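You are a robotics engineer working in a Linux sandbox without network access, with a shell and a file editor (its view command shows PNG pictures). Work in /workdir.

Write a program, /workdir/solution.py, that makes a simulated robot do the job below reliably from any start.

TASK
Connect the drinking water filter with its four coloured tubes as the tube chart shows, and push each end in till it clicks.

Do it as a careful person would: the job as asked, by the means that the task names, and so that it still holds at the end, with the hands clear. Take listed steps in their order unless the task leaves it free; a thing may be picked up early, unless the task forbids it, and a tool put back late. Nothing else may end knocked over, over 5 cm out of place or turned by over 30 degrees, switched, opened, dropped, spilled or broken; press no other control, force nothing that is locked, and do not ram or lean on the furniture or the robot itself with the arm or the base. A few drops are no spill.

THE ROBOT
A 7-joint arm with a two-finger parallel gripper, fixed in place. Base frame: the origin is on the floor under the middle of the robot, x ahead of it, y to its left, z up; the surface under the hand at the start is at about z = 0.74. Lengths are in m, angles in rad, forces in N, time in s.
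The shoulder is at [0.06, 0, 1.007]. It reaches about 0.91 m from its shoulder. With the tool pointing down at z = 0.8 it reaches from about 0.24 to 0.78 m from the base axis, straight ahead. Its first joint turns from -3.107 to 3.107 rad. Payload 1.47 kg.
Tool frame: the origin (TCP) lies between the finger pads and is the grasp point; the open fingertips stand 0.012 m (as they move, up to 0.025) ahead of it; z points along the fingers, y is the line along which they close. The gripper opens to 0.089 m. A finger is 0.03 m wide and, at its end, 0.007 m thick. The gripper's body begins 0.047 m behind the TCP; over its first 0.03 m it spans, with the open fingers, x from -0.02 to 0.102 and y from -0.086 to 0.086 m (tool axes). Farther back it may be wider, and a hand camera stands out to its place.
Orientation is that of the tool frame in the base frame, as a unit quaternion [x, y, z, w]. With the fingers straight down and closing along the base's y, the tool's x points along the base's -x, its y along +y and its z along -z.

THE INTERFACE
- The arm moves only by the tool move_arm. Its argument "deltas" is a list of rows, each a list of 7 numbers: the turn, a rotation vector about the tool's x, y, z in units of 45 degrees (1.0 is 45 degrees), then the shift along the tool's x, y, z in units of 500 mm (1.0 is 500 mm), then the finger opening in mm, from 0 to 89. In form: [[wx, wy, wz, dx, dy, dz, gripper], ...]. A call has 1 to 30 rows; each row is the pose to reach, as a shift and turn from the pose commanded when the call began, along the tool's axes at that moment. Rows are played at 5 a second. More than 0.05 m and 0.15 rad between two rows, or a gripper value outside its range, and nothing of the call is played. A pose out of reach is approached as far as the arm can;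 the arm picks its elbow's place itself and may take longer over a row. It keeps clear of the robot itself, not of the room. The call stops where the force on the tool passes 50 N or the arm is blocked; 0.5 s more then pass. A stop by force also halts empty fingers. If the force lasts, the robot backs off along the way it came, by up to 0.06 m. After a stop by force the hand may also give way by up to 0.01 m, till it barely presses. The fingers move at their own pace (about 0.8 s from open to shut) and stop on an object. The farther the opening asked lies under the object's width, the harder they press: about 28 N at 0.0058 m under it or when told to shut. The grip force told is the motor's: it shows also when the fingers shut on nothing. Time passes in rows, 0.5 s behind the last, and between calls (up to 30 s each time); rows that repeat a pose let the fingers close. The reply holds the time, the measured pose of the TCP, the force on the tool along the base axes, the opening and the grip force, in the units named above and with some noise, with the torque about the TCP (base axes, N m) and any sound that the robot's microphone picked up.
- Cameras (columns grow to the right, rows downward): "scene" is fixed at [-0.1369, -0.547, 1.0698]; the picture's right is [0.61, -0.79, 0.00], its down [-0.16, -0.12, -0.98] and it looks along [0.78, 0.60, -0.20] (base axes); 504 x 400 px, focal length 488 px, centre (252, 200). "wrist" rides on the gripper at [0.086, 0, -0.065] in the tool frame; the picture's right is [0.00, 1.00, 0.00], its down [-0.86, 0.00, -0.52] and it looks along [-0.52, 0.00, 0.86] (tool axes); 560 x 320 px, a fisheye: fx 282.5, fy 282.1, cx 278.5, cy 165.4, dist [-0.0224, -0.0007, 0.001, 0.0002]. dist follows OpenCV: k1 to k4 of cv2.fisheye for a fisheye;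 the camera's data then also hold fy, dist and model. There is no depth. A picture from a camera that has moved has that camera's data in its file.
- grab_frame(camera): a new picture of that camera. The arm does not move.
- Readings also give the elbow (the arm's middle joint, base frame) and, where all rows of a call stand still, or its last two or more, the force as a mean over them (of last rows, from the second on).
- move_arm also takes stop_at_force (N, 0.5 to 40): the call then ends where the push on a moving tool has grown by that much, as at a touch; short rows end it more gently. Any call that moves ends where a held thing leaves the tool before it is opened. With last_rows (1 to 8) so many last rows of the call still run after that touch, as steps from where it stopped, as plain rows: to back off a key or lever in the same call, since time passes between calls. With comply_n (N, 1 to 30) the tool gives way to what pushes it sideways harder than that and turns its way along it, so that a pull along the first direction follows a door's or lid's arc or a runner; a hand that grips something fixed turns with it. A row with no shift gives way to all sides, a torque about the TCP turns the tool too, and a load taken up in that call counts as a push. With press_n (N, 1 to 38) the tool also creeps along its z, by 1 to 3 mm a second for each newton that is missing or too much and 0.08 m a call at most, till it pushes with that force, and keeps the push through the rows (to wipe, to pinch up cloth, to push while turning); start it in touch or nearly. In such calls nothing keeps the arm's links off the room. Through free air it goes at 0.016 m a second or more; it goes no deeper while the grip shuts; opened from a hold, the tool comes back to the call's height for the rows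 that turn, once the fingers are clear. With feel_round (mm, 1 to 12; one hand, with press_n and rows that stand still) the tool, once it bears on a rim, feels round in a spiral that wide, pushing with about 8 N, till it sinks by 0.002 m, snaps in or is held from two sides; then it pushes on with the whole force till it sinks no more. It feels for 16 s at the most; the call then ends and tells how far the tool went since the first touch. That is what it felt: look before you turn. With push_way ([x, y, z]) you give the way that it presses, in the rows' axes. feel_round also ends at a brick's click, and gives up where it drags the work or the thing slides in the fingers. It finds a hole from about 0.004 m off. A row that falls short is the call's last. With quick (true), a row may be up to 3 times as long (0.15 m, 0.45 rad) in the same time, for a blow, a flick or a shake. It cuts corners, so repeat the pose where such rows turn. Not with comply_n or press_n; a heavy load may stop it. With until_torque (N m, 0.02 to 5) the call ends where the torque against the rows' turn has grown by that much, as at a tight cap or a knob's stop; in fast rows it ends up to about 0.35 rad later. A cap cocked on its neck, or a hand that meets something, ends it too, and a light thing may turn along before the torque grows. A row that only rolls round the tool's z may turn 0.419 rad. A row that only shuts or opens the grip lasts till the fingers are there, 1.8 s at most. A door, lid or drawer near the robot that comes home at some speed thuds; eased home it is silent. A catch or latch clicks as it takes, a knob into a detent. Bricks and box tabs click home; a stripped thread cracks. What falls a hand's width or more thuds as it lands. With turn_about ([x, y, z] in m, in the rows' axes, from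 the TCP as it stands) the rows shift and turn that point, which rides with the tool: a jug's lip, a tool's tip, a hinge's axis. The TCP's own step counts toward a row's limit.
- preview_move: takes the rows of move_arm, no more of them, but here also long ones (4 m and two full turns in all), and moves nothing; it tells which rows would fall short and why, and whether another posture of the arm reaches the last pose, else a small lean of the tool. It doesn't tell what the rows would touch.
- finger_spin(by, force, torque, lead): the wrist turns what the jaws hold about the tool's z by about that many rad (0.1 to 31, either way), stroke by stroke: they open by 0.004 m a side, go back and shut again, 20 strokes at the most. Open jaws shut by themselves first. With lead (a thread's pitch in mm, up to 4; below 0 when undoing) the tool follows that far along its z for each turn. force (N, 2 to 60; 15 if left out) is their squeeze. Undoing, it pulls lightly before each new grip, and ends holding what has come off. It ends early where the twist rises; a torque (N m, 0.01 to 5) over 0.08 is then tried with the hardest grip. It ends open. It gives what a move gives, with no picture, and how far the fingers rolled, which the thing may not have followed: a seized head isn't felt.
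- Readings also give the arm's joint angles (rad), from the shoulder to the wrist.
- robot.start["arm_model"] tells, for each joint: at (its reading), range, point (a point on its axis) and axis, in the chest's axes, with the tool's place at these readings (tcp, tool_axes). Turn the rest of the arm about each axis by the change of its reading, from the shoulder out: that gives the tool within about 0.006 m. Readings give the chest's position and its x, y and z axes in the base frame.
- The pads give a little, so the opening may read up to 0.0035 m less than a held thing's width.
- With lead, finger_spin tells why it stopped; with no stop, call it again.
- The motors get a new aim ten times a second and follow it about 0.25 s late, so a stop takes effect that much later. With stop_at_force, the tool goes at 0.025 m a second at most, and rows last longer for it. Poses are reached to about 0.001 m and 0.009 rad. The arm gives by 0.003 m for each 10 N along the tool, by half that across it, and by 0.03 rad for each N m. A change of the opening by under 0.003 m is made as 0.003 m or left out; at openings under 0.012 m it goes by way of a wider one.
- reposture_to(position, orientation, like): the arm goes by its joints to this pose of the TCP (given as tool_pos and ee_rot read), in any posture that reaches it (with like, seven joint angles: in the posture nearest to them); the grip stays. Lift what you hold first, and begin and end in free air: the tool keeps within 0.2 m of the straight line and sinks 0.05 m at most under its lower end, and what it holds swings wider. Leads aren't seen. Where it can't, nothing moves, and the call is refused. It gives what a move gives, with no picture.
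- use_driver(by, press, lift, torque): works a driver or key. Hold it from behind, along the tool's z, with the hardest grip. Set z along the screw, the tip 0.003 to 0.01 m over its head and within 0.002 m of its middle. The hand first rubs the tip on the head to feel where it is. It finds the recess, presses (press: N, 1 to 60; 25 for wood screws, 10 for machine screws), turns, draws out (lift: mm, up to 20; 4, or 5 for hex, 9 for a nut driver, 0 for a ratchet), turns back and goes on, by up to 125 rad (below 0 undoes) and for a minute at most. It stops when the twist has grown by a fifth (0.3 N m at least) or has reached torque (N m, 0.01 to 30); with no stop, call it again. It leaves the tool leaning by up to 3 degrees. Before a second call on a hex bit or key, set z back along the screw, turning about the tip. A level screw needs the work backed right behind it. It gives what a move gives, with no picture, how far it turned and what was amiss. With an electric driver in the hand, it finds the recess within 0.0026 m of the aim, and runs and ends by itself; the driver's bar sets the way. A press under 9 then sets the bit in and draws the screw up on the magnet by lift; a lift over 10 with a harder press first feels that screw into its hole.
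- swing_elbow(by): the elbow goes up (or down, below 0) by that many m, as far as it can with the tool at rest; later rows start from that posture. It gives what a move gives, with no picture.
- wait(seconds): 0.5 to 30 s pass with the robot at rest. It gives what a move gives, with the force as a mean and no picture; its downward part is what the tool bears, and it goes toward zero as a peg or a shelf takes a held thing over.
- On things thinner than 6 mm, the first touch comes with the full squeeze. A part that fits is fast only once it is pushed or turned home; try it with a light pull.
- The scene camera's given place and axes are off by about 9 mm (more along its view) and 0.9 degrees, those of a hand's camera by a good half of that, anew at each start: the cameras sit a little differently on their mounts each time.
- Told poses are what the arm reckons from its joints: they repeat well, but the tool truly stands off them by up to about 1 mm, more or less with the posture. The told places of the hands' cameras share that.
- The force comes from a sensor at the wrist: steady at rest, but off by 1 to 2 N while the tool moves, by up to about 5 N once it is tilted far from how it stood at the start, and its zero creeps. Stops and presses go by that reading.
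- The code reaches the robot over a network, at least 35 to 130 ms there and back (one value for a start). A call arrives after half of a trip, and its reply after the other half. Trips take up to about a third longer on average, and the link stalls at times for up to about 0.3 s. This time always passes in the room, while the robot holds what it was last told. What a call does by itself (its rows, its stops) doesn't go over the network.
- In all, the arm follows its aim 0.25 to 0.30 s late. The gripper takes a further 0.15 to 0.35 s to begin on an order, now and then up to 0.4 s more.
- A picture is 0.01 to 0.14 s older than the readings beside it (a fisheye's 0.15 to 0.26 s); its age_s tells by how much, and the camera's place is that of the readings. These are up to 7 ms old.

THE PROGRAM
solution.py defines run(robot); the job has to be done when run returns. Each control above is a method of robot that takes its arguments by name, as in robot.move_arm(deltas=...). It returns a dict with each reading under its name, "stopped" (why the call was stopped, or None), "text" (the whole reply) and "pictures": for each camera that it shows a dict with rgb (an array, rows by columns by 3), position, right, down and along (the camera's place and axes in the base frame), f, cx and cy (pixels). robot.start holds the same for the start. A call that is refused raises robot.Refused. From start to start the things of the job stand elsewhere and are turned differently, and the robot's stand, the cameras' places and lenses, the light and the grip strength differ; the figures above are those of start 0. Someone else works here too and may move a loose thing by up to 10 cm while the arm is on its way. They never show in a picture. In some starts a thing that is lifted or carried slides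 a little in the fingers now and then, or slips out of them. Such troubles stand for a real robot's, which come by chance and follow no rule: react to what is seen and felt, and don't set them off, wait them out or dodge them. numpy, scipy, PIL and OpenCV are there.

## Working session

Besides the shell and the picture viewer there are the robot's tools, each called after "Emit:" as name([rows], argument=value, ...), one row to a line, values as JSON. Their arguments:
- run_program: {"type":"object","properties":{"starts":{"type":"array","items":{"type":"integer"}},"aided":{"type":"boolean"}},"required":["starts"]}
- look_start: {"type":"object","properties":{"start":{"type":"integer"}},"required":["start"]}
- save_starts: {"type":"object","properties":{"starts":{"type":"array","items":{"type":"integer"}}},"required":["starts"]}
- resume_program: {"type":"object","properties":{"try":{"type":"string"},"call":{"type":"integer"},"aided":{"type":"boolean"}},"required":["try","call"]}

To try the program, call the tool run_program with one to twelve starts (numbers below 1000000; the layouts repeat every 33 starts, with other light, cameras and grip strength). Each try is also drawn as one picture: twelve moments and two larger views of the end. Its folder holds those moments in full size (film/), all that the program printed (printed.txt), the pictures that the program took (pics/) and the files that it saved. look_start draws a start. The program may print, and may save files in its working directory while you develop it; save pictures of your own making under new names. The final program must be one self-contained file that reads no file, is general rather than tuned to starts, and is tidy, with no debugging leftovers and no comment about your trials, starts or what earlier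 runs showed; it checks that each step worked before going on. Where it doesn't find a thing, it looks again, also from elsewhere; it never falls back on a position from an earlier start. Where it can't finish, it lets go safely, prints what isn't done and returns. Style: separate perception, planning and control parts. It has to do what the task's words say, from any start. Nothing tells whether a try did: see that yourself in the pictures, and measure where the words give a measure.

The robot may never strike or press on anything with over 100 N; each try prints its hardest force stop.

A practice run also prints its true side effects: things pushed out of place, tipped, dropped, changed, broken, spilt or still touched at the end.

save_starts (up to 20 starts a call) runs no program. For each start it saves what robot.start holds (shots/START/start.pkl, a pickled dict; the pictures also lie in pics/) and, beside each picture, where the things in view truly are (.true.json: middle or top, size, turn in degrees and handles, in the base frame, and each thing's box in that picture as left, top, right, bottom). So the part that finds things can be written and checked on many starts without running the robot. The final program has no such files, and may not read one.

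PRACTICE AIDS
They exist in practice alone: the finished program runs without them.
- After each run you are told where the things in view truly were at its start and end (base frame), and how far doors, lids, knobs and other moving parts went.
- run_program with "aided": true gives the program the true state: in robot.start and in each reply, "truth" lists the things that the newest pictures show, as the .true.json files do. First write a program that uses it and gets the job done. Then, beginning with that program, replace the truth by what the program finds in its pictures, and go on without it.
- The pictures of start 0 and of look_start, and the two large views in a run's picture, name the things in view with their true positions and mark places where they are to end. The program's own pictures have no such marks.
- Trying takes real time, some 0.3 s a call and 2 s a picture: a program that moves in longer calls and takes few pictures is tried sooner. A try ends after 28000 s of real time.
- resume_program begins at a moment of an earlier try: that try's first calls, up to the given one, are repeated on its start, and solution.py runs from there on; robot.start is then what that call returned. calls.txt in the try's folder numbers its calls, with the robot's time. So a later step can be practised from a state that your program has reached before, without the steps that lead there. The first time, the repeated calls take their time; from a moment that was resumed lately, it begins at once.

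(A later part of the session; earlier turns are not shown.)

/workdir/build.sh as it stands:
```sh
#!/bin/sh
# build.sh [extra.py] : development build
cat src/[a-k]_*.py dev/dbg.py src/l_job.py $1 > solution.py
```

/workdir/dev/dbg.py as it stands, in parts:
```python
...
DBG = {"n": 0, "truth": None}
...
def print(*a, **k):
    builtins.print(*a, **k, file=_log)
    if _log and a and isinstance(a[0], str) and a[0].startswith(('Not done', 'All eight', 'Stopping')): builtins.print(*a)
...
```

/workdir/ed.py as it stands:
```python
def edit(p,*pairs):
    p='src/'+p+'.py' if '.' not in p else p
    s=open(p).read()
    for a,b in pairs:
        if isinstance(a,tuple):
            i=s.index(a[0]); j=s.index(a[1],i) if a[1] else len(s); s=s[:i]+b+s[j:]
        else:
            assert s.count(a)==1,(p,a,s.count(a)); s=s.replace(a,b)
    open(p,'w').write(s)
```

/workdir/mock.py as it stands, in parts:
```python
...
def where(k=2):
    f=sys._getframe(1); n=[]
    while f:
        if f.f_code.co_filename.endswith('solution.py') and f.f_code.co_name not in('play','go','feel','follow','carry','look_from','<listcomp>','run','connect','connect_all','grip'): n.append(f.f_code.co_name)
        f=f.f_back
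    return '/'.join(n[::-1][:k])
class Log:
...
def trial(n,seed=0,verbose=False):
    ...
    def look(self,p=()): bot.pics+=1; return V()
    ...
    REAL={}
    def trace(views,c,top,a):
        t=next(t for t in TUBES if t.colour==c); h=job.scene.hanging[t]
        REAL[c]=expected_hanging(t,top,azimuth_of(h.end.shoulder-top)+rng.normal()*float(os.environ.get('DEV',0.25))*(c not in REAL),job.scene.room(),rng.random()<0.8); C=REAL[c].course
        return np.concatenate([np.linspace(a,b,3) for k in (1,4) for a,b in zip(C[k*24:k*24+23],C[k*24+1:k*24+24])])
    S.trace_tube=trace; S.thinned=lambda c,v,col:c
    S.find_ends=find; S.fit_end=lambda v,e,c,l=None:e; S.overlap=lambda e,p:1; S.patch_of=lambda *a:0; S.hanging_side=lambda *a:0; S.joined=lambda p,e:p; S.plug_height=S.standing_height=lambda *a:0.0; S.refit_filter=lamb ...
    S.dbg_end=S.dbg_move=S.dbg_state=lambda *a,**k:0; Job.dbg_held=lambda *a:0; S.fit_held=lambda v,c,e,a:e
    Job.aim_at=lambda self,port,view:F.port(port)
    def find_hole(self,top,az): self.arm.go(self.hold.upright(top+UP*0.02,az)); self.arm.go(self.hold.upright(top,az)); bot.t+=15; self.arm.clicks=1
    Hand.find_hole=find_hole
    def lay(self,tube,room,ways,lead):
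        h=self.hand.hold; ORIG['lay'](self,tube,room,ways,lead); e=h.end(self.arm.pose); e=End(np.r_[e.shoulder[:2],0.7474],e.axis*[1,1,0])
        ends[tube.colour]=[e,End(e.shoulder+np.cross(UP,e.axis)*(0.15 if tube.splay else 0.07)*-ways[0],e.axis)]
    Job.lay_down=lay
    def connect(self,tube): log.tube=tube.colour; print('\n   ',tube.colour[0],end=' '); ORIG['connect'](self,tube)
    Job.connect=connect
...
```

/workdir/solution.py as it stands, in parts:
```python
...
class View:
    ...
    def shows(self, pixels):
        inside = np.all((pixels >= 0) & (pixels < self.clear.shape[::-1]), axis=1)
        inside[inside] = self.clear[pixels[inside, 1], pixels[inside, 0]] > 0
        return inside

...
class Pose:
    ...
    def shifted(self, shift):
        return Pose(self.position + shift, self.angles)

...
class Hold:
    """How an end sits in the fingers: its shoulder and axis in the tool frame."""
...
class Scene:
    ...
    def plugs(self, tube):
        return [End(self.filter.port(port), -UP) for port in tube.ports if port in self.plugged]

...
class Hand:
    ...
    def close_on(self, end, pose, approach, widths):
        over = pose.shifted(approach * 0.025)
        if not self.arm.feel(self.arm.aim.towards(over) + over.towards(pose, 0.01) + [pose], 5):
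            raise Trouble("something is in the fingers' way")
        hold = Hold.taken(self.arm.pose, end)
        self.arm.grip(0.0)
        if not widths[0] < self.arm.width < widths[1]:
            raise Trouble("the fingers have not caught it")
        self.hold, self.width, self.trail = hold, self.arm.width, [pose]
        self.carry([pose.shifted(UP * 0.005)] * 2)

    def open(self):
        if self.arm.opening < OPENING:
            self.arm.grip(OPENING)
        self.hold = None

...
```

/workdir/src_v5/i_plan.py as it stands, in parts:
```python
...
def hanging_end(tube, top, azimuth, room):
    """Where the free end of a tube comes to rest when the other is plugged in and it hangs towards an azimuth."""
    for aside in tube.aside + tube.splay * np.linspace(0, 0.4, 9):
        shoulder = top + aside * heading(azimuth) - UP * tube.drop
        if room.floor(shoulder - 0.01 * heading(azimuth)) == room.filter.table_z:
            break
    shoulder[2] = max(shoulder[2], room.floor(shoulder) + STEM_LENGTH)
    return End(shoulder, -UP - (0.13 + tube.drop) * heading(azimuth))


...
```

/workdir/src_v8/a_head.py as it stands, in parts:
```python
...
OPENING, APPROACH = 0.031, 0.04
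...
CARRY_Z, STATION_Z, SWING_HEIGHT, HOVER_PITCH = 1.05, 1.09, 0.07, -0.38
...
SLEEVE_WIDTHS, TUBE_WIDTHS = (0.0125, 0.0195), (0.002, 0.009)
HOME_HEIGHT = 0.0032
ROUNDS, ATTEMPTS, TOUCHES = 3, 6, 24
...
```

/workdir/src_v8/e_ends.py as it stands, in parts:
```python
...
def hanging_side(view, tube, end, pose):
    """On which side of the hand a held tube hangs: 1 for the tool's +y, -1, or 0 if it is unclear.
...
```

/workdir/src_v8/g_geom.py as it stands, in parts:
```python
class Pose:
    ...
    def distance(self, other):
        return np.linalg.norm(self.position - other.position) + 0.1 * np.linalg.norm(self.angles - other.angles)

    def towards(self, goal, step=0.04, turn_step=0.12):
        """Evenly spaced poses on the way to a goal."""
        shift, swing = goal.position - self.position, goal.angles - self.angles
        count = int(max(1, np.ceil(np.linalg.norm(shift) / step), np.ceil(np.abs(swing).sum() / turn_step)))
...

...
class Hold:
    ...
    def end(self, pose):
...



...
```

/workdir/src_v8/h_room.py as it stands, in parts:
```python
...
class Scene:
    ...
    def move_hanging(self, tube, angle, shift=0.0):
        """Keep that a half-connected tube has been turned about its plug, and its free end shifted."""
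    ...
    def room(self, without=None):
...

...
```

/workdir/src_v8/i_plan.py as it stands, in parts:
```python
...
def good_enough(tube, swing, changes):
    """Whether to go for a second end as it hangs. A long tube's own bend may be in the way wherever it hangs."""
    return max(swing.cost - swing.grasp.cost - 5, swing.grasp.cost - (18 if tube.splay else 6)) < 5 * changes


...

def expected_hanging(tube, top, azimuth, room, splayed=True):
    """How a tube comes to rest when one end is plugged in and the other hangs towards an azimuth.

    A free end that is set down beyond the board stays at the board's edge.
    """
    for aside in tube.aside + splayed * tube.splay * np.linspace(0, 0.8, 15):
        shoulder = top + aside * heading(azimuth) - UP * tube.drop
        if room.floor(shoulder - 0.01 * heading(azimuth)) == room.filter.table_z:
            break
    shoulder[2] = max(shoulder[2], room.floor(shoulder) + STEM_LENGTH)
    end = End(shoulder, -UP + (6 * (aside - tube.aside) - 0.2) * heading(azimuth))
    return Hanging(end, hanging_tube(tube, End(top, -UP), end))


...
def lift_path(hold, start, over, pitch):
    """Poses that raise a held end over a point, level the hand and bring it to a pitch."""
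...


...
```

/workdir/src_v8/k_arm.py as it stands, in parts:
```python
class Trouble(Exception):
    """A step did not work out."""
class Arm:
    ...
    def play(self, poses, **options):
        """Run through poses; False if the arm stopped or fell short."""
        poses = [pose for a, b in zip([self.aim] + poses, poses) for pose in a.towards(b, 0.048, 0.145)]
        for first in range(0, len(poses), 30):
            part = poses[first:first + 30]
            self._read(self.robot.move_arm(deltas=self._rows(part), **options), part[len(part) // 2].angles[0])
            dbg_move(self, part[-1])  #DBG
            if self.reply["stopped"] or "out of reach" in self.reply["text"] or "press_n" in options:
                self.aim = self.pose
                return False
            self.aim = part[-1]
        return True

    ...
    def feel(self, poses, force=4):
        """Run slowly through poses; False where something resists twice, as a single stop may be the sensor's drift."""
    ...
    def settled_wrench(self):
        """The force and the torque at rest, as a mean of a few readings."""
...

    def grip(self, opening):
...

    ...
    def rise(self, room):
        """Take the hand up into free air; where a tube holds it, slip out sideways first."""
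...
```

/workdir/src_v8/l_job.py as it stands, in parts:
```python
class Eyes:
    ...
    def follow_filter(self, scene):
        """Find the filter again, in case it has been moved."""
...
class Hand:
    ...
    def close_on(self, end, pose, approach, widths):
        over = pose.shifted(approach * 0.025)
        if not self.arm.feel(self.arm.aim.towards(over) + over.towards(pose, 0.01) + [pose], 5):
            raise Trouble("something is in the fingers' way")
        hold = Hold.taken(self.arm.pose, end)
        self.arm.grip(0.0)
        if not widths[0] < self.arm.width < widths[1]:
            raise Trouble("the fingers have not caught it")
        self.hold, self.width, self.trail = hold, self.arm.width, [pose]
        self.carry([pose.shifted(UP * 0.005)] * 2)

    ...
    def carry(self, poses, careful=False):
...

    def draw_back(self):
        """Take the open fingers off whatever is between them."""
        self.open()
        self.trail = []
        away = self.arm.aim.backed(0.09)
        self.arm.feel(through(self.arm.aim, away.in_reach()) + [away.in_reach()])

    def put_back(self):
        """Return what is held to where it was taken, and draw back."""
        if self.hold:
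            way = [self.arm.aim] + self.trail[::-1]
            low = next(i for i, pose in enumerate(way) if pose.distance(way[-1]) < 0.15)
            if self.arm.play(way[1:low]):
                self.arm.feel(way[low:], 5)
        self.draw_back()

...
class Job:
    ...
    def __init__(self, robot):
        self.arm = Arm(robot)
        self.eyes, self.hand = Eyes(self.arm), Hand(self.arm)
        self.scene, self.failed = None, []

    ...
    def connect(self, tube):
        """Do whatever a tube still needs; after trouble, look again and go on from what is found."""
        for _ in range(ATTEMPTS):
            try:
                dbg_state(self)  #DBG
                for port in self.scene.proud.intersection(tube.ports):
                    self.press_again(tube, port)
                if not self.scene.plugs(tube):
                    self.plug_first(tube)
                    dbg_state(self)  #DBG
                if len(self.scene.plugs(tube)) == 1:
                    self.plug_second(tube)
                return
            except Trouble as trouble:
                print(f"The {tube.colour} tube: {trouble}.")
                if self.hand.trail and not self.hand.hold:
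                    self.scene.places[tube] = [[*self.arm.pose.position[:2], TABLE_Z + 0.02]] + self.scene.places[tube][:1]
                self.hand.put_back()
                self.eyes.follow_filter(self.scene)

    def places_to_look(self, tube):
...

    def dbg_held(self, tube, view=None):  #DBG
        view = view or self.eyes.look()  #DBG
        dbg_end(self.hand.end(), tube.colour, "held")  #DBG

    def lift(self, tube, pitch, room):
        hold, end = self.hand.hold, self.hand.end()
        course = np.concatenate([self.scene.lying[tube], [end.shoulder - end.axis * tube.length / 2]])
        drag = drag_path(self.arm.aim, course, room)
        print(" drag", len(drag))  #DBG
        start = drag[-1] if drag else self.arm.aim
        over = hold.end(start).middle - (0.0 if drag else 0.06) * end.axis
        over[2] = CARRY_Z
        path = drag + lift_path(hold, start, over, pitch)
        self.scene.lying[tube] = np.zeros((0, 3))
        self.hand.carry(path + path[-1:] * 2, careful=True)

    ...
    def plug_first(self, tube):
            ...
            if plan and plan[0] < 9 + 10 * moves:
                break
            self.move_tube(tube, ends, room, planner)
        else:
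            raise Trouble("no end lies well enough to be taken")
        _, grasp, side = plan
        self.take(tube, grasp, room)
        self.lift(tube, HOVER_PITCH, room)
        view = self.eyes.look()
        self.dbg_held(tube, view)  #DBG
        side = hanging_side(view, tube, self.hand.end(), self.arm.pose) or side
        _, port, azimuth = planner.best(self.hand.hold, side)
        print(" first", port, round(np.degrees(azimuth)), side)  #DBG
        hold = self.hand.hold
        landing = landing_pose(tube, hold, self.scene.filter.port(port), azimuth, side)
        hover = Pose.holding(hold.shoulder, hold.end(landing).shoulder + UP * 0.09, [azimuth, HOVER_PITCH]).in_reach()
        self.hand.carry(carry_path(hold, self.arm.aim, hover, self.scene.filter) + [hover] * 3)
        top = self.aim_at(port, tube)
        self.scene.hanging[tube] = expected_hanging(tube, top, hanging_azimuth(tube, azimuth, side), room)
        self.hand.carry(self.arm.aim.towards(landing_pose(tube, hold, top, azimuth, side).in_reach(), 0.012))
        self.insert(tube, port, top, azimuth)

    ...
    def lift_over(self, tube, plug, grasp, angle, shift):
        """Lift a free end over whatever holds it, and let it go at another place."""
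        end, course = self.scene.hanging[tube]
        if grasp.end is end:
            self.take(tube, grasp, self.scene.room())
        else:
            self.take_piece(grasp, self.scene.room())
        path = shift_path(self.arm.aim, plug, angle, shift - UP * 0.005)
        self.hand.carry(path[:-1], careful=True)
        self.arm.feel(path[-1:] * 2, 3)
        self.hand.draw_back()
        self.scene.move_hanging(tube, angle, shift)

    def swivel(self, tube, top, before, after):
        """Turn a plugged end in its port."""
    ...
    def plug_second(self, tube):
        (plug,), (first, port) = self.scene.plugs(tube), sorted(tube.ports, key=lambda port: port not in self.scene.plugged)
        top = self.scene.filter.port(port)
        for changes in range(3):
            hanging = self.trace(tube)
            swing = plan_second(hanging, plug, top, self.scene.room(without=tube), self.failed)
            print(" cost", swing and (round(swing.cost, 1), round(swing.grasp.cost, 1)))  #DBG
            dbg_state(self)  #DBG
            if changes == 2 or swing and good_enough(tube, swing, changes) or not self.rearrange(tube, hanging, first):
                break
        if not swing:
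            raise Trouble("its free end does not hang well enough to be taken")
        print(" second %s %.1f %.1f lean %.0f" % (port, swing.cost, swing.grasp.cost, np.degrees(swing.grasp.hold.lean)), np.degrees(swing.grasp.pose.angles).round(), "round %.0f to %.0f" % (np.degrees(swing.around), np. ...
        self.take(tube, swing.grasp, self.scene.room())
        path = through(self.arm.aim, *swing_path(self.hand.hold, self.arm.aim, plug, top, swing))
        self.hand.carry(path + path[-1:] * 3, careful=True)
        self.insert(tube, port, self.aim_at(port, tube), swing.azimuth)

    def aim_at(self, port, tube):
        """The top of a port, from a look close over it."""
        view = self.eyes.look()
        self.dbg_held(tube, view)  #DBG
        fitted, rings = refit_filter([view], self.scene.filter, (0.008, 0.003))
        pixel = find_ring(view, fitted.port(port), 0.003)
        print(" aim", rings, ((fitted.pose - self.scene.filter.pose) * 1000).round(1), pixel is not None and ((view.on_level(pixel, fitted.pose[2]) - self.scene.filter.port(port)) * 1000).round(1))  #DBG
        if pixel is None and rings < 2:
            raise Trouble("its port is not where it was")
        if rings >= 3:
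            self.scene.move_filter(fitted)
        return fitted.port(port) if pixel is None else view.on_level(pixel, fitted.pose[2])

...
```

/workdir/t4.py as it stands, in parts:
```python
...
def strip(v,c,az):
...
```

View /workdir/viz/a.png

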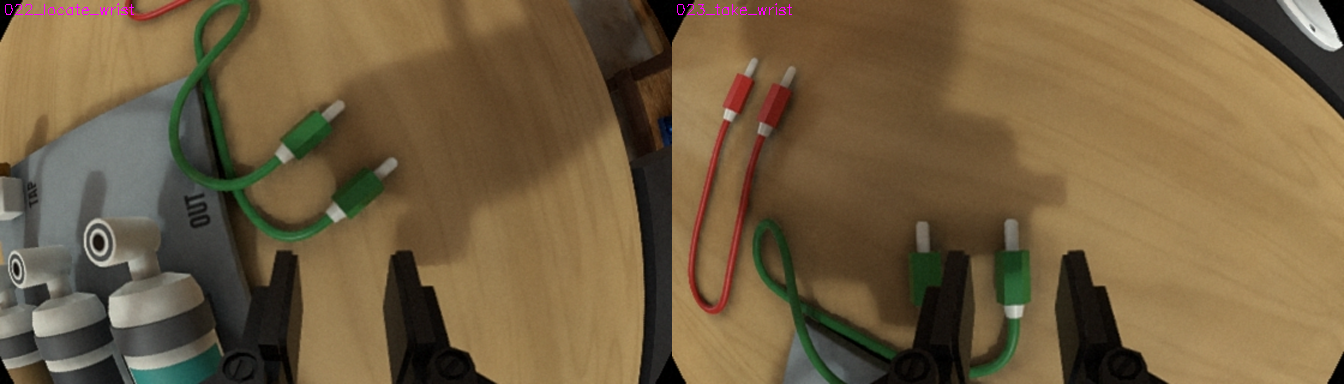

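```bash
cd /workdir && python - <<'E'
from ed import edit
edit('i_plan',('''    """Whether to go for a second end as it hangs. A long tube's own bend may be in the way wherever it hangs."""
    return max(swing.cost - swing.grasp.cost - 5, swing.grasp.cost - (18 if tube.splay else 6)) < 5 * changes''',
'''    """Whether to go for a second end as it hangs. A long tube tends to spring back when it is rearranged."""
    swing_limit, grasp_limit = (14, 18) if tube.splay else (6, 6)
    return max(swing.cost - swing.grasp.cost - swing_limit, swing.grasp.cost - grasp_limit) < 5 * changes'''),
("def expected_hanging(tube, top, azimuth, room, splayed=True):","def expected_hanging(tube, top, azimuth, room):"),
("tube.aside + splayed * tube.splay * np.linspace","tube.aside + tube.splay * np.linspace"))
edit('mock.py',("job.scene.room(),rng.random()<0.8)","job.scene.room())"))
edit('k_arm',(''' or "press_n" in options:''',':'))
edit('l_job',
('''        if not self.arm.feel(self.arm.aim.towards(over) + over.towards(pose, 0.01) + [pose], 5):
            raise Trouble("something is in the fingers' way")''',
'''        arrived = self.arm.feel(self.arm.aim.towards(over) + over.towards(pose, 0.01) + [pose], 5)
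        if not arrived and np.linalg.norm(self.arm.pose.position - pose.position) > 0.003:
            raise Trouble("something is in the fingers' way")
        self.unloaded = self.arm.wrench'''),
('''    def draw_back(self):''','''    def draw_out(self, poses):
        """Draw what is held along some poses without turning it; False where something else comes along with it."""
        pulls = []
        for pose in [pose for a, b in zip([self.arm.aim] + poses, poses) for pose in a.towards(b, 0.02)]:
            self.carry([pose] * 2, careful=True)
            pulls.append(np.linalg.norm(self.arm.settled_wrench()[0] - self.unloaded[0]))
            print("  pull %.2f" % pulls[-1])  #DBG
            if len(pulls) > 1 and min(pulls[-2:]) > TUBE_DRAG:
                return False
        return True

    def shed(self, room):
        """Rise and spread the fingers, as a bent tube may ride on them."""
        self.arm.rise(room)
        self.arm.grip(0.08)
        self.arm.grip(OPENING)

    def draw_back(self):'''),
('''            way = [self.arm.aim] + self.trail[::-1]
            low = next(i for i, pose in enumerate(way) if pose.distance(way[-1]) < 0.15)
            if self.arm.play(way[1:low]):
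                self.arm.feel(way[low:], 5)
''','''            self.arm.feel(self.trail[::-1], 5)
'''),
("self.scene, self.failed = None, []","self.scene, self.failed, self.pinched = None, [], []"),
('''        for _ in range(ATTEMPTS):
            try:''','''        for _ in range(ATTEMPTS):
            if self.pinched.count(tube) >= 2:
                return
            try:'''),
('''                self.hand.put_back()
                self.eyes.follow_filter(self.scene)''','''                self.hand.put_back()
                self.hand.shed(self.scene.room())
                self.eyes.follow_filter(self.scene)'''),
('''        start = drag[-1] if drag else self.arm.aim
        over = hold.end(start).middle - (0.0 if drag else 0.06) * end.axis
        over[2] = CARRY_Z
        path = drag + lift_path(hold, start, over, pitch)
''','''        if not self.hand.draw_out(drag):
            self.pinched.append(tube)
            raise Trouble("it is pinched and drags something along")
        over = self.hand.end().middle - (0.0 if drag else 0.06) * end.axis
        path = lift_path(hold, self.arm.aim, [*over[:2], CARRY_Z], pitch)
'''),
('''        self.scene.move_hanging(tube, angle, shift)
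''','''        self.scene.move_hanging(tube, angle, shift)
        self.hand.shed(self.scene.room())
'''),
("top = self.aim_at(port, tube)","top = self.aim_at(port)"),
("self.aim_at(port, tube), swing","self.aim_at(port), swing"),
("def aim_at(self, port, tube):","def aim_at(self, port):"),
('''        view = self.eyes.look()
        self.dbg_held(tube, view)  #DBG
        fitted,''','''        view = self.eyes.look()
        fitted,'''),
('''        view = self.eyes.look()
        self.dbg_held(tube, view)  #DBG
        side = hanging_side(view, tube,''','''        side = hanging_side(self.eyes.look(), tube,'''),
(('    def dbg_held','    def lift('),''))
edit('a_head',("HOME_HEIGHT = 0.0032","HOME_HEIGHT, TUBE_DRAG = 0.0032, 0.8"))
edit('mock.py',("Job.aim_at=lambda self,port,view:","Job.aim_at=lambda self,port:"))
E
sh build.sh && python mock.py s 22 25
```

```text
22 0.61 -0.05 t 803 d8 ym CI-53 4/1 | g PI-98 5/4! | r S158 4/2 | b PO-165 2/1 {} ['OOR q [-1']
```

```bash
cd /workdir && python - <<'E'
from ed import edit
edit('l_job',('''        over = pose.shifted(approach * 0.025)
''','''        over, self.unloaded = pose.shifted(approach * 0.025), self.arm.settled_wrench()
'''),('''        self.unloaded = self.arm.wrench
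        hold = Hold.taken''','''        hold = Hold.taken'''))
def head(f,text):
    s=open('src/'+f+'.py').read().lstrip('\n'); open('src/'+f+'.py','w').write(text+s)
bar='# '+'-'*110+'\n'
def sec(t): return '\n'+bar+'# '+t+'\n'+bar+'\n'
head('a_head','''"""Connects a drinking water filter with its four coloured tubes, as the tube chart shows.

The hand camera is calibrated on the filter's ports. For each tube, one end is picked up and pushed into its port
till it clicks; then the free end is found, swung over to the other port and pushed in too. After any trouble the
robot looks again and goes on from what it finds. At last it inspects all eight plugs.
"""
''')
head('b_view',sec('Perception: camera views, the filter, the tubes and their ends'))
head('g_geom',sec('Planning: poses and holds, the room round the hand, grasps and paths'))
head('k_arm',sec('Control: the arm, the eyes, the hand and the job'))
E
cat > final.sh <<'E'
#!/bin/sh
# final.sh : the build without development aids
python - <<'F'
import glob,re
text=''
for f in sorted(glob.glob('src/[a-l]_*.py')):
    text+=''.join(l for l in open(f) if '#DBG' not in l)+'\n\n'
text=re.sub(r'\n{4,}','\n\n\n',text)
text=re.sub(r'\n\n\n(    )',r'\n\n\1',text).strip()+'\n'
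text=re.sub(r'(# -{20,}\n)\n(class|def)',r'\1\n\n\2',text)
open('solution.py','w').write(text)
F
python -m pyflakes solution.py 2>/dev/null; python -c "import ast;ast.parse(open('solution.py').read())"; wc solution.py
E
sh final.sh; awk 'length>130' solution.py | wc -l; grep -n "print(" solution.py; python - <<'E'
import ast,re
src=open('/workdir/solution.py').read(); t=ast.parse(src)
names=[n.name for n in ast.walk(t) if isinstance(n,(ast.FunctionDef,ast.ClassDef))]+[x.id for n in t.body if isinstance(n,ast.Assign) for tg in n.targets for x in ast.walk(tg) if isinstance(x,ast.Name)]
print([n for n in names if len(re.findall(r'\b'+n+r'\b',src))<2])
E
sh build.sh; python mock.py s 7
```

```text
  1997  12379 103947 solution.py
17
1479:            print("The arm keeps its posture:", refusal)
1747:                print(f"The {tube.colour} tube: {trouble}.")
1994:        print(f"Stopping: {trouble}.")
1997:    print("Not done: " + ", ".join(job.undone()) if job.undone() else "All eight ends are home.")
[]
 7 0.62  0.11 t 733 d8 y CI180 4/2 | g PI-90 7/4 | rm S165 7/6 | bm PO-150 1/0 {'g': 4, 'b': 12} []
```

Emit:
run_program(starts=[82,86,92,93,94,97,96,66,76,88,91,67], aided=true)

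```text
start 82: the program ran to its end; ended at 962 s after 448 calls; force stops 0; side effects: none; picture: runs/035_start82/film.png
truly, at the start (base frame, m): red tube middle [0.472, -0.364, 0.744]; red tube end middle [0.372, -0.35, 0.747], turned -86.0 degrees; red tube end middle [0.376, -0.394, 0.747], turned -86.0 degrees; yellow tube middle [0.479, 0.173, 0.744]; yellow tube end middle [0.372, 0.15, 0.747], turned -95.0 degrees; yellow tube end middle [0.368, 0.106, 0.747], turned -95.0 degrees; green tube middle [0.468, -0.238, 0.751]; green tube end middle [0.4, -0.175, 0.747], turned -64.0 degrees; green tube end middle [0.419, -0.214, 0.747], turned -63.0 degrees; blue tube middle [0.514, 0.276, 0.744]; blue tube end middle [0.421, 0.314, 0.747], turned -99.0 degrees; blue tube end middle [0.414, 0.27, 0.747], turned -99.0 degrees; drinking water filter middle [0.593, -0.052, 0.778], turned -90.0 degrees
truly, at the end (base frame, m): red tube middle [0.592, 0.1, 0.911]; red tube end middle [0.664, 0.073, 0.822], turned -116.0 degrees; red tube end middle [0.521, 0.132, 0.822], turned -121.0 degrees; yellow tube middle [0.62, -0.057, 0.921]; yellow tube end middle [0.665, -0.177, 0.822], turned 78.0 degrees; yellow tube end middle [0.592, 0.072, 0.822], turned -113.0 degrees; green tube middle [0.525, -0.073, 0.869]; green tube end middle [0.521, 0.072, 0.822], turned -171.0 degrees; green tube end middle [0.593, -0.177, 0.822], turned -163.0 degrees; blue tube middle [0.595, -0.206, 0.913]; blue tube end middle [0.522, -0.178, 0.822], turned -68.0 degrees; blue tube end middle [0.666, -0.237, 0.823], turned -83.0 degrees; drinking water filter middle [0.593, -0.052, 0.778], turned -90.0 degrees; tube chart middle [0.836, 0.041, 0.873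], turned -88.0 degrees
All eight ends are home.

start 86: the program ran to its end; ended at 963 s after 470 calls; force stops 0; side effects: none; picture: runs/035_start86/film.png
truly, at the start (base frame, m): red tube middle [0.511, -0.292, 0.744]; red tube end middle [0.412, -0.272, 0.747], turned -88.0 degrees; red tube end middle [0.413, -0.316, 0.747], turned -89.0 degrees; yellow tube middle [0.566, 0.318, 0.744]; yellow tube end middle [0.436, 0.319, 0.747], turned -80.0 degrees; yellow tube end middle [0.443, 0.276, 0.747], turned -82.0 degrees; green tube middle [0.465, -0.206, 0.753]; green tube end middle [0.381, -0.149, 0.747], turned -61.0 degrees; green tube end middle [0.402, -0.188, 0.747], turned -60.0 degrees; blue tube middle [0.659, 0.373, 0.747]; blue tube end middle [0.564, 0.347, 0.753], turned -61.0 degrees; blue tube end middle [0.574, 0.32, 0.748], turned -69.0 degrees
truly, at the end (base frame, m): red tube middle [0.582, 0.152, 0.911]; red tube end middle [0.654, 0.127, 0.822], turned -117.0 degrees; red tube end middle [0.51, 0.183, 0.822], turned -105.0 degrees; yellow tube middle [0.595, -0.008, 0.912]; yellow tube end middle [0.661, -0.122, 0.822], turned -7.0 degrees; yellow tube end middle [0.583, 0.125, 0.822], turned -97.0 degrees; green tube middle [0.514, -0.017, 0.872]; green tube end middle [0.511, 0.123, 0.822], turned -171.0 degrees; green tube end middle [0.589, -0.124, 0.822], turned -177.0 degrees; blue tube middle [0.595, -0.15, 0.909]; blue tube end middle [0.662, -0.183, 0.822], turned -138.0 degrees; blue tube end middle [0.517, -0.126, 0.822], turned -152.0 degrees; drinking water filter middle [0.586, 0.001, 0.778], turned -89.0 degrees
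All eight ends are home.

start 92: the program ran to its end; ended at 967 s after 470 calls; force stops 0; side effects: none; picture: runs/035_start92/film.png
truly, at the start (base frame, m): red tube middle [0.621, -0.292, 0.744]; red tube end middle [0.521, -0.3, 0.747], turned -73.0 degrees; red tube end middle [0.534, -0.342, 0.747], turned -73.0 degrees; yellow tube middle [0.71, 0.343, 0.744]; yellow tube end middle [0.581, 0.349, 0.747], turned -83.0 degrees; yellow tube end middle [0.586, 0.305, 0.747], turned -83.0 degrees; green tube middle [0.538, -0.169, 0.746]; green tube end middle [0.437, -0.105, 0.747], turned -73.0 degrees; green tube end middle [0.45, -0.147, 0.747], turned -72.0 degrees; blue tube middle [0.675, 0.452, 0.744]; blue tube end middle [0.585, 0.496, 0.747], turned -103.0 degrees; blue tube end middle [0.575, 0.454, 0.747], turned -103.0 degrees; drinking water filter middle [0.657, 0.049, 0.778], turned -88.0 degrees; tube chart middle [0.899, 0.065, 0.873], turned -89.0 degrees
truly, at the end (base frame, m): red tube middle [0.65, 0.2, 0.911]; red tube end middle [0.724, 0.177, 0.822], turned -126.0 degrees; red tube end middle [0.578, 0.231, 0.822], turned -119.0 degrees; yellow tube middle [0.663, 0.039, 0.91]; yellow tube end middle [0.734, -0.073, 0.822], turned 0.0 degrees; yellow tube end middle [0.652, 0.173, 0.822], turned -102.0 degrees; green tube middle [0.579, 0.027, 0.886]; green tube end middle [0.58, 0.17, 0.822], turned -168.0 degrees; green tube end middle [0.662, -0.076, 0.822], turned -162.0 degrees; blue tube middle [0.665, -0.105, 0.913]; blue tube end middle [0.59, -0.079, 0.823], turned -62.0 degrees; blue tube end middle [0.736, -0.133, 0.822], turned -86.0 degrees; drinking water filter middle [0.657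, 0.049, 0.778], turned -88.0 degrees
All eight ends are home.

start 93: the program ran to its end; ended at 885 s after 412 calls; force stops 0; side effects: none; picture: runs/035_start93/film.png
truly, at the start (base frame, m): red tube middle [0.568, -0.306, 0.744]; red tube end middle [0.468, -0.317, 0.747], turned -71.0 degrees; red tube end middle [0.482, -0.359, 0.747], turned -71.0 degrees; yellow tube middle [0.498, 0.269, 0.753]; yellow tube end middle [0.393, 0.276, 0.747], turned -110.0 degrees; yellow tube end middle [0.378, 0.235, 0.747], turned -110.0 degrees; green tube middle [0.483, -0.212, 0.745]; green tube end middle [0.411, -0.115, 0.747], turned -84.0 degrees; green tube end middle [0.414, -0.159, 0.747], turned -87.0 degrees; blue tube middle [0.528, 0.346, 0.744]; blue tube end middle [0.429, 0.363, 0.747], turned -87.0 degrees; blue tube end middle [0.431, 0.319, 0.747], turned -87.0 degrees; drinking water filter middle [0.586, 0.043, 0.778], turned -94.0 degrees
truly, at the end (base frame, m): red tube middle [0.597, 0.193, 0.912]; red tube end middle [0.666, 0.163, 0.822], turned -153.0 degrees; red tube end middle [0.528, 0.232, 0.823], turned -129.0 degrees; yellow tube middle [0.608, 0.042, 0.907]; yellow tube end middle [0.649, -0.086, 0.822], turned 98.0 degrees; yellow tube end middle [0.595, 0.167, 0.822], turned -75.0 degrees; green tube middle [0.489, 0.026, 0.864]; green tube end middle [0.523, 0.172, 0.823], turned -160.0 degrees; green tube end middle [0.577, -0.081, 0.822], turned -165.0 degrees; blue tube middle [0.577, -0.11, 0.912]; blue tube end middle [0.506, -0.077, 0.822], turned -60.0 degrees; blue tube end middle [0.644, -0.147, 0.822], turned -74.0 degrees; drinking water filter middle [0.586, 0.043, 0.778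], turned -94.0 degrees
All eight ends are home.

start 94: the program ran to its end; ended at 949 s after 492 calls; force stops 0; side effects: none; picture: runs/035_start94/film.png
truly, at the start (base frame, m): red tube middle [0.66, -0.321, 0.744]; red tube end middle [0.572, -0.272, 0.747], turned -106.0 degrees; red tube end middle [0.559, -0.314, 0.747], turned -106.0 degrees; yellow tube middle [0.46, 0.245, 0.749]; yellow tube end middle [0.394, 0.241, 0.747], turned -129.0 degrees; yellow tube end middle [0.367, 0.206, 0.747], turned -128.0 degrees; green tube middle [0.611, -0.239, 0.744]; green tube end middle [0.485, -0.219, 0.747], turned -95.0 degrees; green tube end middle [0.481, -0.263, 0.747], turned -95.0 degrees; blue tube middle [0.534, 0.376, 0.744]; blue tube end middle [0.441, 0.413, 0.747], turned -99.0 degrees; blue tube end middle [0.434, 0.369, 0.747], turned -99.0 degrees; drinking water filter middle [0.581, 0.051, 0.778], turned -95.0 degrees
truly, at the end (base frame, m): red tube middle [0.594, 0.201, 0.911]; red tube end middle [0.664, 0.169, 0.822], turned -139.0 degrees; red tube end middle [0.526, 0.241, 0.822], turned -120.0 degrees; yellow tube middle [0.602, 0.039, 0.87]; yellow tube end middle [0.642, -0.08, 0.822], turned -47.0 degrees; yellow tube end middle [0.592, 0.175, 0.822], turned -118.0 degrees; green tube middle [0.564, 0.057, 0.925]; green tube end middle [0.521, 0.181, 0.822], turned -176.0 degrees; green tube end middle [0.57, -0.073, 0.822], turned -144.0 degrees; blue tube middle [0.569, -0.101, 0.912]; blue tube end middle [0.498, -0.067, 0.822], turned -61.0 degrees; blue tube end middle [0.636, -0.14, 0.822], turned -63.0 degrees; drinking water filter middle [0.581, 0.051, 0.778], turned -95.0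 degrees
All eight ends are home.

start 97: the program ran to its end; ended at 936 s after 479 calls; force stops 0; side effects: none; picture: runs/035_start97/film.png
truly, at the start (base frame, m): red tube middle [0.67, -0.35, 0.744]; red tube end middle [0.57, -0.364, 0.747], turned -69.0 degrees; red tube end middle [0.586, -0.405, 0.747], turned -69.0 degrees; yellow tube middle [0.507, 0.226, 0.744]; yellow tube end middle [0.384, 0.249, 0.747], turned -101.0 degrees; yellow tube end middle [0.376, 0.206, 0.747], turned -101.0 degrees; green tube middle [0.476, -0.173, 0.751]; green tube end middle [0.365, -0.131, 0.747], turned -60.0 degrees; green tube end middle [0.388, -0.168, 0.747], turned -59.0 degrees; blue tube middle [0.671, 0.351, 0.744]; blue tube end middle [0.595, 0.416, 0.747], turned -118.0 degrees; blue tube end middle [0.574, 0.378, 0.747], turned -118.0 degrees
truly, at the end (base frame, m): red tube middle [0.595, 0.14, 0.911]; red tube end middle [0.666, 0.114, 0.822], turned -132.0 degrees; red tube end middle [0.523, 0.173, 0.822], turned -119.0 degrees; yellow tube middle [0.605, -0.022, 0.912]; yellow tube end middle [0.595, 0.113, 0.822], turned 49.0 degrees; yellow tube end middle [0.667, -0.136, 0.823], turned -171.0 degrees; green tube middle [0.508, -0.026, 0.876]; green tube end middle [0.522, 0.113, 0.822], turned 176.0 degrees; green tube end middle [0.595, -0.136, 0.822], turned 153.0 degrees; blue tube middle [0.597, -0.165, 0.912]; blue tube end middle [0.523, -0.137, 0.822], turned -78.0 degrees; blue tube end middle [0.667, -0.197, 0.822], turned -85.0 degrees; drinking water filter middle [0.595, -0.012, 0.778], turned -90.0 degrees
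All eight ends are home.

start 96: the program ran to its end; ended at 1039 s after 495 calls; force stops 0; side effects: none; picture: runs/035_start96/film.png
truly, at the start (base frame, m): red tube middle [0.546, -0.311, 0.744]; red tube end middle [0.445, -0.309, 0.747], turned -79.0 degrees; red tube end middle [0.454, -0.352, 0.747], turned -79.0 degrees; yellow tube middle [0.625, 0.337, 0.744]; yellow tube end middle [0.495, 0.345, 0.747], turned -84.0 degrees; yellow tube end middle [0.5, 0.302, 0.747], turned -84.0 degrees; green tube middle [0.486, -0.139, 0.759]; green tube end middle [0.372, -0.077, 0.747], turned -103.0 degrees; green tube end middle [0.362, -0.119, 0.747], turned -103.0 degrees; blue tube middle [0.51, 0.367, 0.744]; blue tube end middle [0.433, 0.394, 0.747], turned -123.0 degrees; blue tube end middle [0.41, 0.356, 0.747], turned -122.0 degrees; drinking water filter middle [0.546, 0.039, 0.778], turned -91.0 degrees
truly, at the end (base frame, m): red tube middle [0.549, 0.191, 0.911]; red tube end middle [0.62, 0.163, 0.822], turned -124.0 degrees; red tube end middle [0.478, 0.225, 0.822], turned -114.0 degrees; yellow tube middle [0.552, 0.027, 0.911]; yellow tube end middle [0.616, -0.087, 0.822], turned 24.0 degrees; yellow tube end middle [0.548, 0.163, 0.822], turned -97.0 degrees; green tube middle [0.494, 0.043, 0.923]; green tube end middle [0.476, 0.165, 0.822], turned -176.0 degrees; green tube end middle [0.544, -0.086, 0.822], turned -174.0 degrees; blue tube middle [0.534, -0.15, 0.891]; blue tube end middle [0.614, -0.147, 0.822], turned 54.0 degrees; blue tube end middle [0.472, -0.085, 0.823], turned 76.0 degrees; drinking water filter middle [0.546, 0.039, 0.778], turned -91.0 degrees
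All eight ends are home.

start 66: the program ran to its end; ended at 1101 s after 579 calls; force stops 0; side effects: none; picture: runs/035_start66/film.png
truly, at the start (base frame, m): red tube middle [0.707, -0.275, 0.744]; red tube end middle [0.609, -0.3, 0.747], turned -63.0 degrees; red tube end middle [0.629, -0.339, 0.747], turned -63.0 degrees; yellow tube middle [0.745, 0.319, 0.746]; yellow tube end middle [0.623, 0.365, 0.748], turned -100.0 degrees; yellow tube end middle [0.616, 0.319, 0.748], turned -103.0 degrees; green tube middle [0.618, -0.199, 0.744]; green tube end middle [0.486, -0.211, 0.747], turned -61.0 degrees; green tube end middle [0.507, -0.25, 0.747], turned -61.0 degrees; blue tube middle [0.561, 0.492, 0.744]; blue tube end middle [0.461, 0.481, 0.747], turned -71.0 degrees; blue tube end middle [0.475, 0.44, 0.747], turned -71.0 degrees; drinking water filter middle [0.552, 0.044, 0.778], turned -89.0 degrees
truly, at the end (base frame, m): red tube middle [0.545, 0.186, 0.91]; red tube end middle [0.621, 0.171, 0.822], turned 104.0 degrees; red tube end middle [0.476, 0.227, 0.822], turned -106.0 degrees; yellow tube middle [0.695, 0.339, 0.745]; yellow tube end middle [0.544, 0.346, 0.748], turned -83.0 degrees; yellow tube end middle [0.603, 0.286, 0.747], turned -88.0 degrees; green tube middle [0.496, 0.033, 0.923]; green tube end middle [0.477, 0.167, 0.822], turned -176.0 degrees; green tube end middle [0.555, -0.08, 0.822], turned -150.0 degrees; blue tube middle [0.557, -0.109, 0.912]; blue tube end middle [0.483, -0.082, 0.822], turned -62.0 degrees; blue tube end middle [0.628, -0.139, 0.822], turned -90.0 degrees; drinking water filter middle [0.552, 0.044, 0.778], turned -89.0 degrees
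Not done: yellow tube in SEDIMENT OUT, yellow tube in CARBON IN

start 76: the program ran to its end; ended at 1449 s after 632 calls; force stops 0; side effects: none; picture: runs/035_start76/film.png
truly, at the start (base frame, m): red tube middle [0.741, -0.277, 0.747]; red tube end middle [0.66, -0.331, 0.748], turned -44.0 degrees; red tube end middle [0.671, -0.347, 0.748], turned -56.0 degrees; yellow tube middle [0.614, 0.421, 0.744]; yellow tube end middle [0.485, 0.405, 0.747], turned -73.0 degrees; yellow tube end middle [0.498, 0.363, 0.747], turned -73.0 degrees; green tube middle [0.667, -0.24, 0.744]; green tube end middle [0.554, -0.175, 0.747], turned -111.0 degrees; green tube end middle [0.541, -0.217, 0.747], turned -110.0 degrees; blue tube middle [0.613, 0.536, 0.744]; blue tube end middle [0.513, 0.533, 0.747], turned -76.0 degrees; blue tube end middle [0.524, 0.491, 0.747], turned -76.0 degrees; drinking water filter middle [0.629, 0.112, 0.778], turned -90.0 degrees
truly, at the end (base frame, m): red tube middle [0.627, 0.259, 0.909]; red tube end middle [0.701, 0.237, 0.822], turned 121.0 degrees; red tube end middle [0.558, 0.297, 0.822], turned 110.0 degrees; yellow tube middle [0.635, 0.101, 0.913]; yellow tube end middle [0.7, -0.013, 0.822], turned 28.0 degrees; yellow tube end middle [0.629, 0.237, 0.822], turned -103.0 degrees; green tube middle [0.604, 0.112, 0.929]; green tube end middle [0.558, 0.237, 0.822], turned -165.0 degrees; green tube end middle [0.628, -0.013, 0.823], turned -121.0 degrees; blue tube middle [0.63, -0.041, 0.913]; blue tube end middle [0.557, -0.013, 0.822], turned -56.0 degrees; blue tube end middle [0.7, -0.073, 0.822], turned -80.0 degrees; drinking water filter middle [0.629, 0.112, 0.778], turned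 -90.0 degrees
All eight ends are home.

start 88: the program ran to its end; ended at 1802 s after 763 calls; force stops 0; side effects: none; picture: runs/035_start88/film.png
truly, at the start (base frame, m): red tube middle [0.582, -0.344, 0.744]; red tube end middle [0.482, -0.353, 0.747], turned -72.0 degrees; red tube end middle [0.496, -0.395, 0.747], turned -72.0 degrees; yellow tube middle [0.802, 0.215, 0.744]; yellow tube end middle [0.7, 0.244, 0.747], turned -126.0 degrees; yellow tube end middle [0.674, 0.209, 0.747], turned -126.0 degrees; green tube middle [0.571, -0.262, 0.755]; green tube end middle [0.45, -0.215, 0.747], turned -97.0 degrees; green tube end middle [0.446, -0.259, 0.747], turned -97.0 degrees; blue tube middle [0.539, 0.203, 0.744]; blue tube end middle [0.441, 0.224, 0.747], turned -89.0 degrees; blue tube end middle [0.442, 0.18, 0.747], turned -89.0 degrees
truly, at the end (base frame, m): red tube middle [0.61, 0.088, 0.91]; red tube end middle [0.686, 0.069, 0.822], turned 67.0 degrees; red tube end middle [0.546, 0.134, 0.822], turned -115.0 degrees; yellow tube middle [0.696, 0.129, 0.796]; yellow tube end middle [0.615, 0.072, 0.822], turned -60.0 degrees; yellow tube end middle [0.751, 0.138, 0.75], turned -126.0 degrees; green tube middle [0.598, -0.044, 0.926]; green tube end middle [0.604, -0.178, 0.823], turned 88.0 degrees; green tube end middle [0.543, 0.074, 0.822], turned 19.0 degrees; blue tube middle [0.603, -0.208, 0.911]; blue tube end middle [0.533, -0.175, 0.822], turned -65.0 degrees; blue tube end middle [0.674, -0.241, 0.822], turned -109.0 degrees; drinking water filter middle [0.61, -0.053, 0.778], turned -92.0 degrees; tube chart middle [0.904, -0.011, 0.873], turned -92.0 degrees
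Stopping: cap ['yellow tube in SEDIMENT OUT']

start 91: the program ran to its end; ended at 908 s after 445 calls; force stops 0; side effects: none; picture: runs/035_start91/film.png
truly, at the start (base frame, m): red tube middle [0.498, -0.435, 0.748]; red tube end middle [0.402, -0.401, 0.747], turned -93.0 degrees; red tube end middle [0.4, -0.445, 0.747], turned -93.0 degrees; yellow tube middle [0.517, 0.146, 0.744]; yellow tube end middle [0.39, 0.153, 0.747], turned -89.0 degrees; yellow tube end middle [0.39, 0.109, 0.747], turned -89.0 degrees; green tube middle [0.617, -0.425, 0.744]; green tube end middle [0.49, -0.401, 0.747], turned -91.0 degrees; green tube end middle [0.489, -0.445, 0.747], turned -91.0 degrees; blue tube middle [0.636, 0.301, 0.744]; blue tube end middle [0.544, 0.342, 0.747], turned -101.0 degrees; blue tube end middle [0.535, 0.298, 0.747], turned -101.0 degrees; drinking water filter middle [0.595, -0.104, 0.778], turned -96.0 degrees
truly, at the end (base frame, m): red tube middle [0.607, 0.046, 0.91]; red tube end middle [0.679, 0.013, 0.822], turned -124.0 degrees; red tube end middle [0.542, 0.088, 0.822], turned -132.0 degrees; yellow tube middle [0.602, -0.114, 0.911]; yellow tube end middle [0.608, 0.02, 0.822], turned 33.0 degrees; yellow tube end middle [0.653, -0.235, 0.822], turned 155.0 degrees; green tube middle [0.564, -0.102, 0.929]; green tube end middle [0.536, 0.028, 0.822], turned -179.0 degrees; green tube end middle [0.581, -0.227, 0.822], turned -156.0 degrees; blue tube middle [0.583, -0.254, 0.907]; blue tube end middle [0.647, -0.295, 0.822], turned 56.0 degrees; blue tube end middle [0.51, -0.221, 0.822], turned 7.0 degrees; drinking water filter middle [0.594, -0.104, 0.778], turned -96.0 degrees
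All eight ends are home.

start 67: the program ran to its end; ended at 956 s after 458 calls; force stops 0; side effects: none; picture: runs/035_start67/film.png
truly, at the start (base frame, m): red tube middle [0.657, -0.448, 0.744]; red tube end middle [0.566, -0.406, 0.747], turned -102.0 degrees; red tube end middle [0.557, -0.449, 0.747], turned -102.0 degrees; yellow tube middle [0.503, 0.228, 0.744]; yellow tube end middle [0.391, 0.249, 0.747], turned -113.0 degrees; yellow tube end middle [0.373, 0.208, 0.747], turned -113.0 degrees; green tube middle [0.556, -0.272, 0.744]; green tube end middle [0.428, -0.25, 0.747], turned -90.0 degrees; green tube end middle [0.428, -0.294, 0.747], turned -90.0 degrees; blue tube middle [0.707, 0.343, 0.744]; blue tube end middle [0.626, 0.403, 0.747], turned -114.0 degrees; blue tube end middle [0.608, 0.363, 0.747], turned -114.0 degrees; drinking water filter middle [0.593, -0.001, 0.778], turned -87.0 degrees
truly, at the end (base frame, m): red tube middle [0.585, 0.151, 0.91]; red tube end middle [0.658, 0.128, 0.822], turned -109.0 degrees; red tube end middle [0.511, 0.179, 0.822], turned -111.0 degrees; yellow tube middle [0.607, -0.008, 0.912]; yellow tube end middle [0.672, -0.122, 0.822], turned 107.0 degrees; yellow tube end middle [0.586, 0.123, 0.822], turned -62.0 degrees; green tube middle [0.558, -0.005, 0.925]; green tube end middle [0.515, 0.119, 0.822], turned 173.0 degrees; green tube end middle [0.6, -0.126, 0.822], turned 178.0 degrees; blue tube middle [0.605, -0.154, 0.912]; blue tube end middle [0.529, -0.13, 0.822], turned -70.0 degrees; blue tube end middle [0.676, -0.182, 0.822], turned -75.0 degrees; drinking water filter middle [0.593, -0.001, 0.778], turned -87.0 degrees
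All eight ends are home.
```

```bash
cd /workdir; for f in runs/035*/log.txt; do echo $f $(grep " pull" $f | awk '{printf "%s ",$2}') | cut -c1-230; done; grep -c "tube:" runs/035*/log.txt | tr '\n' ' '; python lg.py 035_start88 0 1000 n | grep -v "traced\|touch\|pull" | cut -c1-170 | head -70
```

```text
runs/035_start66/log.txt 0.36 0.34 0.20 0.23 0.33 0.41 0.56 0.65 0.58 0.99 1.06 0.61 0.20 0.48 0.56 0.42 0.52 0.57 0.62 1.02 0.85 0.32 0.12 0.43 0.28 0.26 0.20 0.30 0.36 0.27 0.16 0.48 0.44 0.31 0.29 0.26 0.29 0.32 0.21 0.29 0.35 
runs/035_start67/log.txt 0.72 0.38 0.58 0.61 0.90 0.72 0.63 0.57 0.45 0.67 0.47 0.39
runs/035_start76/log.txt 0.58 0.36 0.32 0.71 0.58 0.54 0.49 0.49 0.36 0.38 0.62 0.41
runs/035_start82/log.txt
runs/035_start86/log.txt 0.32 0.17 0.33 0.42 0.26 0.15 0.43 0.37 0.51 0.33
runs/035_start88/log.txt 0.39 0.32 0.45 0.23 0.27 0.37 0.23 0.23 0.31 0.35 0.42 0.40 0.34 0.37 0.34 0.53
runs/035_start91/log.txt 0.25 0.41 0.28 0.24 0.34 0.41 0.42 0.55 0.43 0.39
runs/035_start92/log.txt 0.54 0.48 0.57 0.50 0.52 0.59 0.34 0.58 0.65 0.69
runs/035_start93/log.txt
runs/035_start94/log.txt 0.46 0.57 0.54 0.37 0.28 0.30 0.24 0.28 0.32 0.29 0.37 0.36 0.51 0.47 0.52 0.39 0.32 0.52 0.45 0.57 0.69 0.38
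runs/035_start96/log.txt 0.28 0.18 0.21 0.39 0.38 0.19 0.43 0.30 0.14 0.14 0.18 0.23
runs/035_start97/log.txt 0.34 0.15 0.24 0.37 0.40 0.35 0.64 0.41 0.37 0.46 0.33 0.44 0.28 0.48 0.15 0.37 0.49 0.42
runs/035_start66/log.txt:2 runs/035_start67/log.txt:0 runs/035_start76/log.txt:3 runs/035_start82/log.txt:2 runs/035_start86/log.txt:0 runs/035_start88/log.txt:11 runs/035_start91/log.txt:0 runs/035_start92/log.txt:0 runs/035_start93/log.txt:0 runs/035_start94/log.txt:0 runs/035_start96/log.txt:0 runs/035_start97/log.txt:0   20 p6cal 27 0.15 0.27 [1.4 -1. -5.3 -1.6 4.7 2.6] [0.6097 -0.0534 0.8166 -0.0427]
  29 p8 END found2 yellow m0.86 [0.6959 0.247 0.7469] e [0.2 -0.2 0.] tilt 90
  29 p8 END found2 yellow m0.80 [0.6696 0.2114 0.7451] e [-0. -0.7 -1.6] tilt 90
  29 p8 move [((1.3), 105, ([144., -15., 0.]), ([0.701, 0.243, 0.77])), None]
  47 p9 drag 8
 163 p11 END found2 yellow m0.84 [0.4347 0.3406 0.7481] e [-0. -0.8 1.1] tilt 90
 163 p11 END found2 yellow m0.84 [0.3326 0.1674 0.7478] e [0.4 0.8 0.9] tilt 90
 163 p11 plan 5.5 1.4 lean 32 [-88. 58. -0.] -1
 176 p12 drag 0
 189 p13 areas [201. 0.]
 189 p13 first CARBON IN 172 1
 236 p15 PLUGGED yellow CARBON IN 1 0.0015000000000000005
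 266 p20 END found4 yellow m0.79 [0.6542 0.1757 0.7517] e [0.4 -0.3 0.2] tilt 49
 266 p20 cost ((8.6), (4.8))
 266 p20 second SEDIMENT OUT 8.6 4.8 lean 52 [66. -4. 15.] round -145 to -158 wide 0.0
 342 p22The yellow tube: the port is not felt.
 427 p28 END found4 yellow m0.72 [0.76 0.1113 0.7737] e [-0.3 1. 0.3] tilt 107
 435 p30 END found5 yellow m0.74 [0.7601 0.1111 0.7736] e [-0.1 0.8 0.1] tilt 107
 435 p30 cost None
 435 p30 rearrange way 24 later 25.7
 435 p30 shift 20.8 ((13.9), ([-0.032, -0.046, -0.004]), ([33., 3., -37.]), 45, ([-0.004, -0.008, -0.018]))
 524 p35 END found2 yellow m0.66 [0.7517 0.1105 0.7586] e [-0.8 -1.4 1.2] tilt 90
 550 p39 END found4 yellow m0.68 [0.7524 0.1121 0.7592] e [-0.2 0. 1.7] tilt 90
 566 p41 END found4 yellow m0.71 [0.7523 0.1119 0.7603] e [-0.3 -0.1 2.6] tilt 90
 566 p41 cost None
 566 p41 rearrange way 30 later 23.4
 566 p41 shift 35.0 None
 566 p41 swivel [-135. -82.5]
 622 p48 END found2 yellow m0.68 [0.7392 0.1292 0.7604] e [-6.5 -3.4 8.4] tilt 95
 637 p50 END found2 yellow m0.69 [0.7543 0.1335 0.7533] e [0.3 2. 2.3] tilt 95
 637 p50 cost None
 637 p50The yellow tube: its free end does not hang well enough to be taken.
 696 p58 END found5 yellow m0.66 [0.754 0.1332 0.751] e [0.1 1.8 0.6] tilt 95
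 714 p60The yellow tube: its free end was not found.
 777 p68The yellow tube: its free end was not found.
 831 p76The yellow tube: its free end was not found.
 900 p84The yellow tube: its free end was not found.
 926 p87 END found2 green m0.91 [0.4411 -0.2582 0.7472] e [0.5 0.1 0.3] tilt 90
 926 p87 END found2 green m0.89 [0.446 -0.2145 0.7469] e [1.3 -0.2 0.5] tilt 89
 926 p87 plan 4.5 1.8 lean 39 [-187. 51. 0.] 1
 942 p88 drag 0
 956 p89 areas [161. 0.]
 956 p89 first POLISH IN -75 1
 995 p91 PLUGGED green POLISH IN 1 0.0005
```

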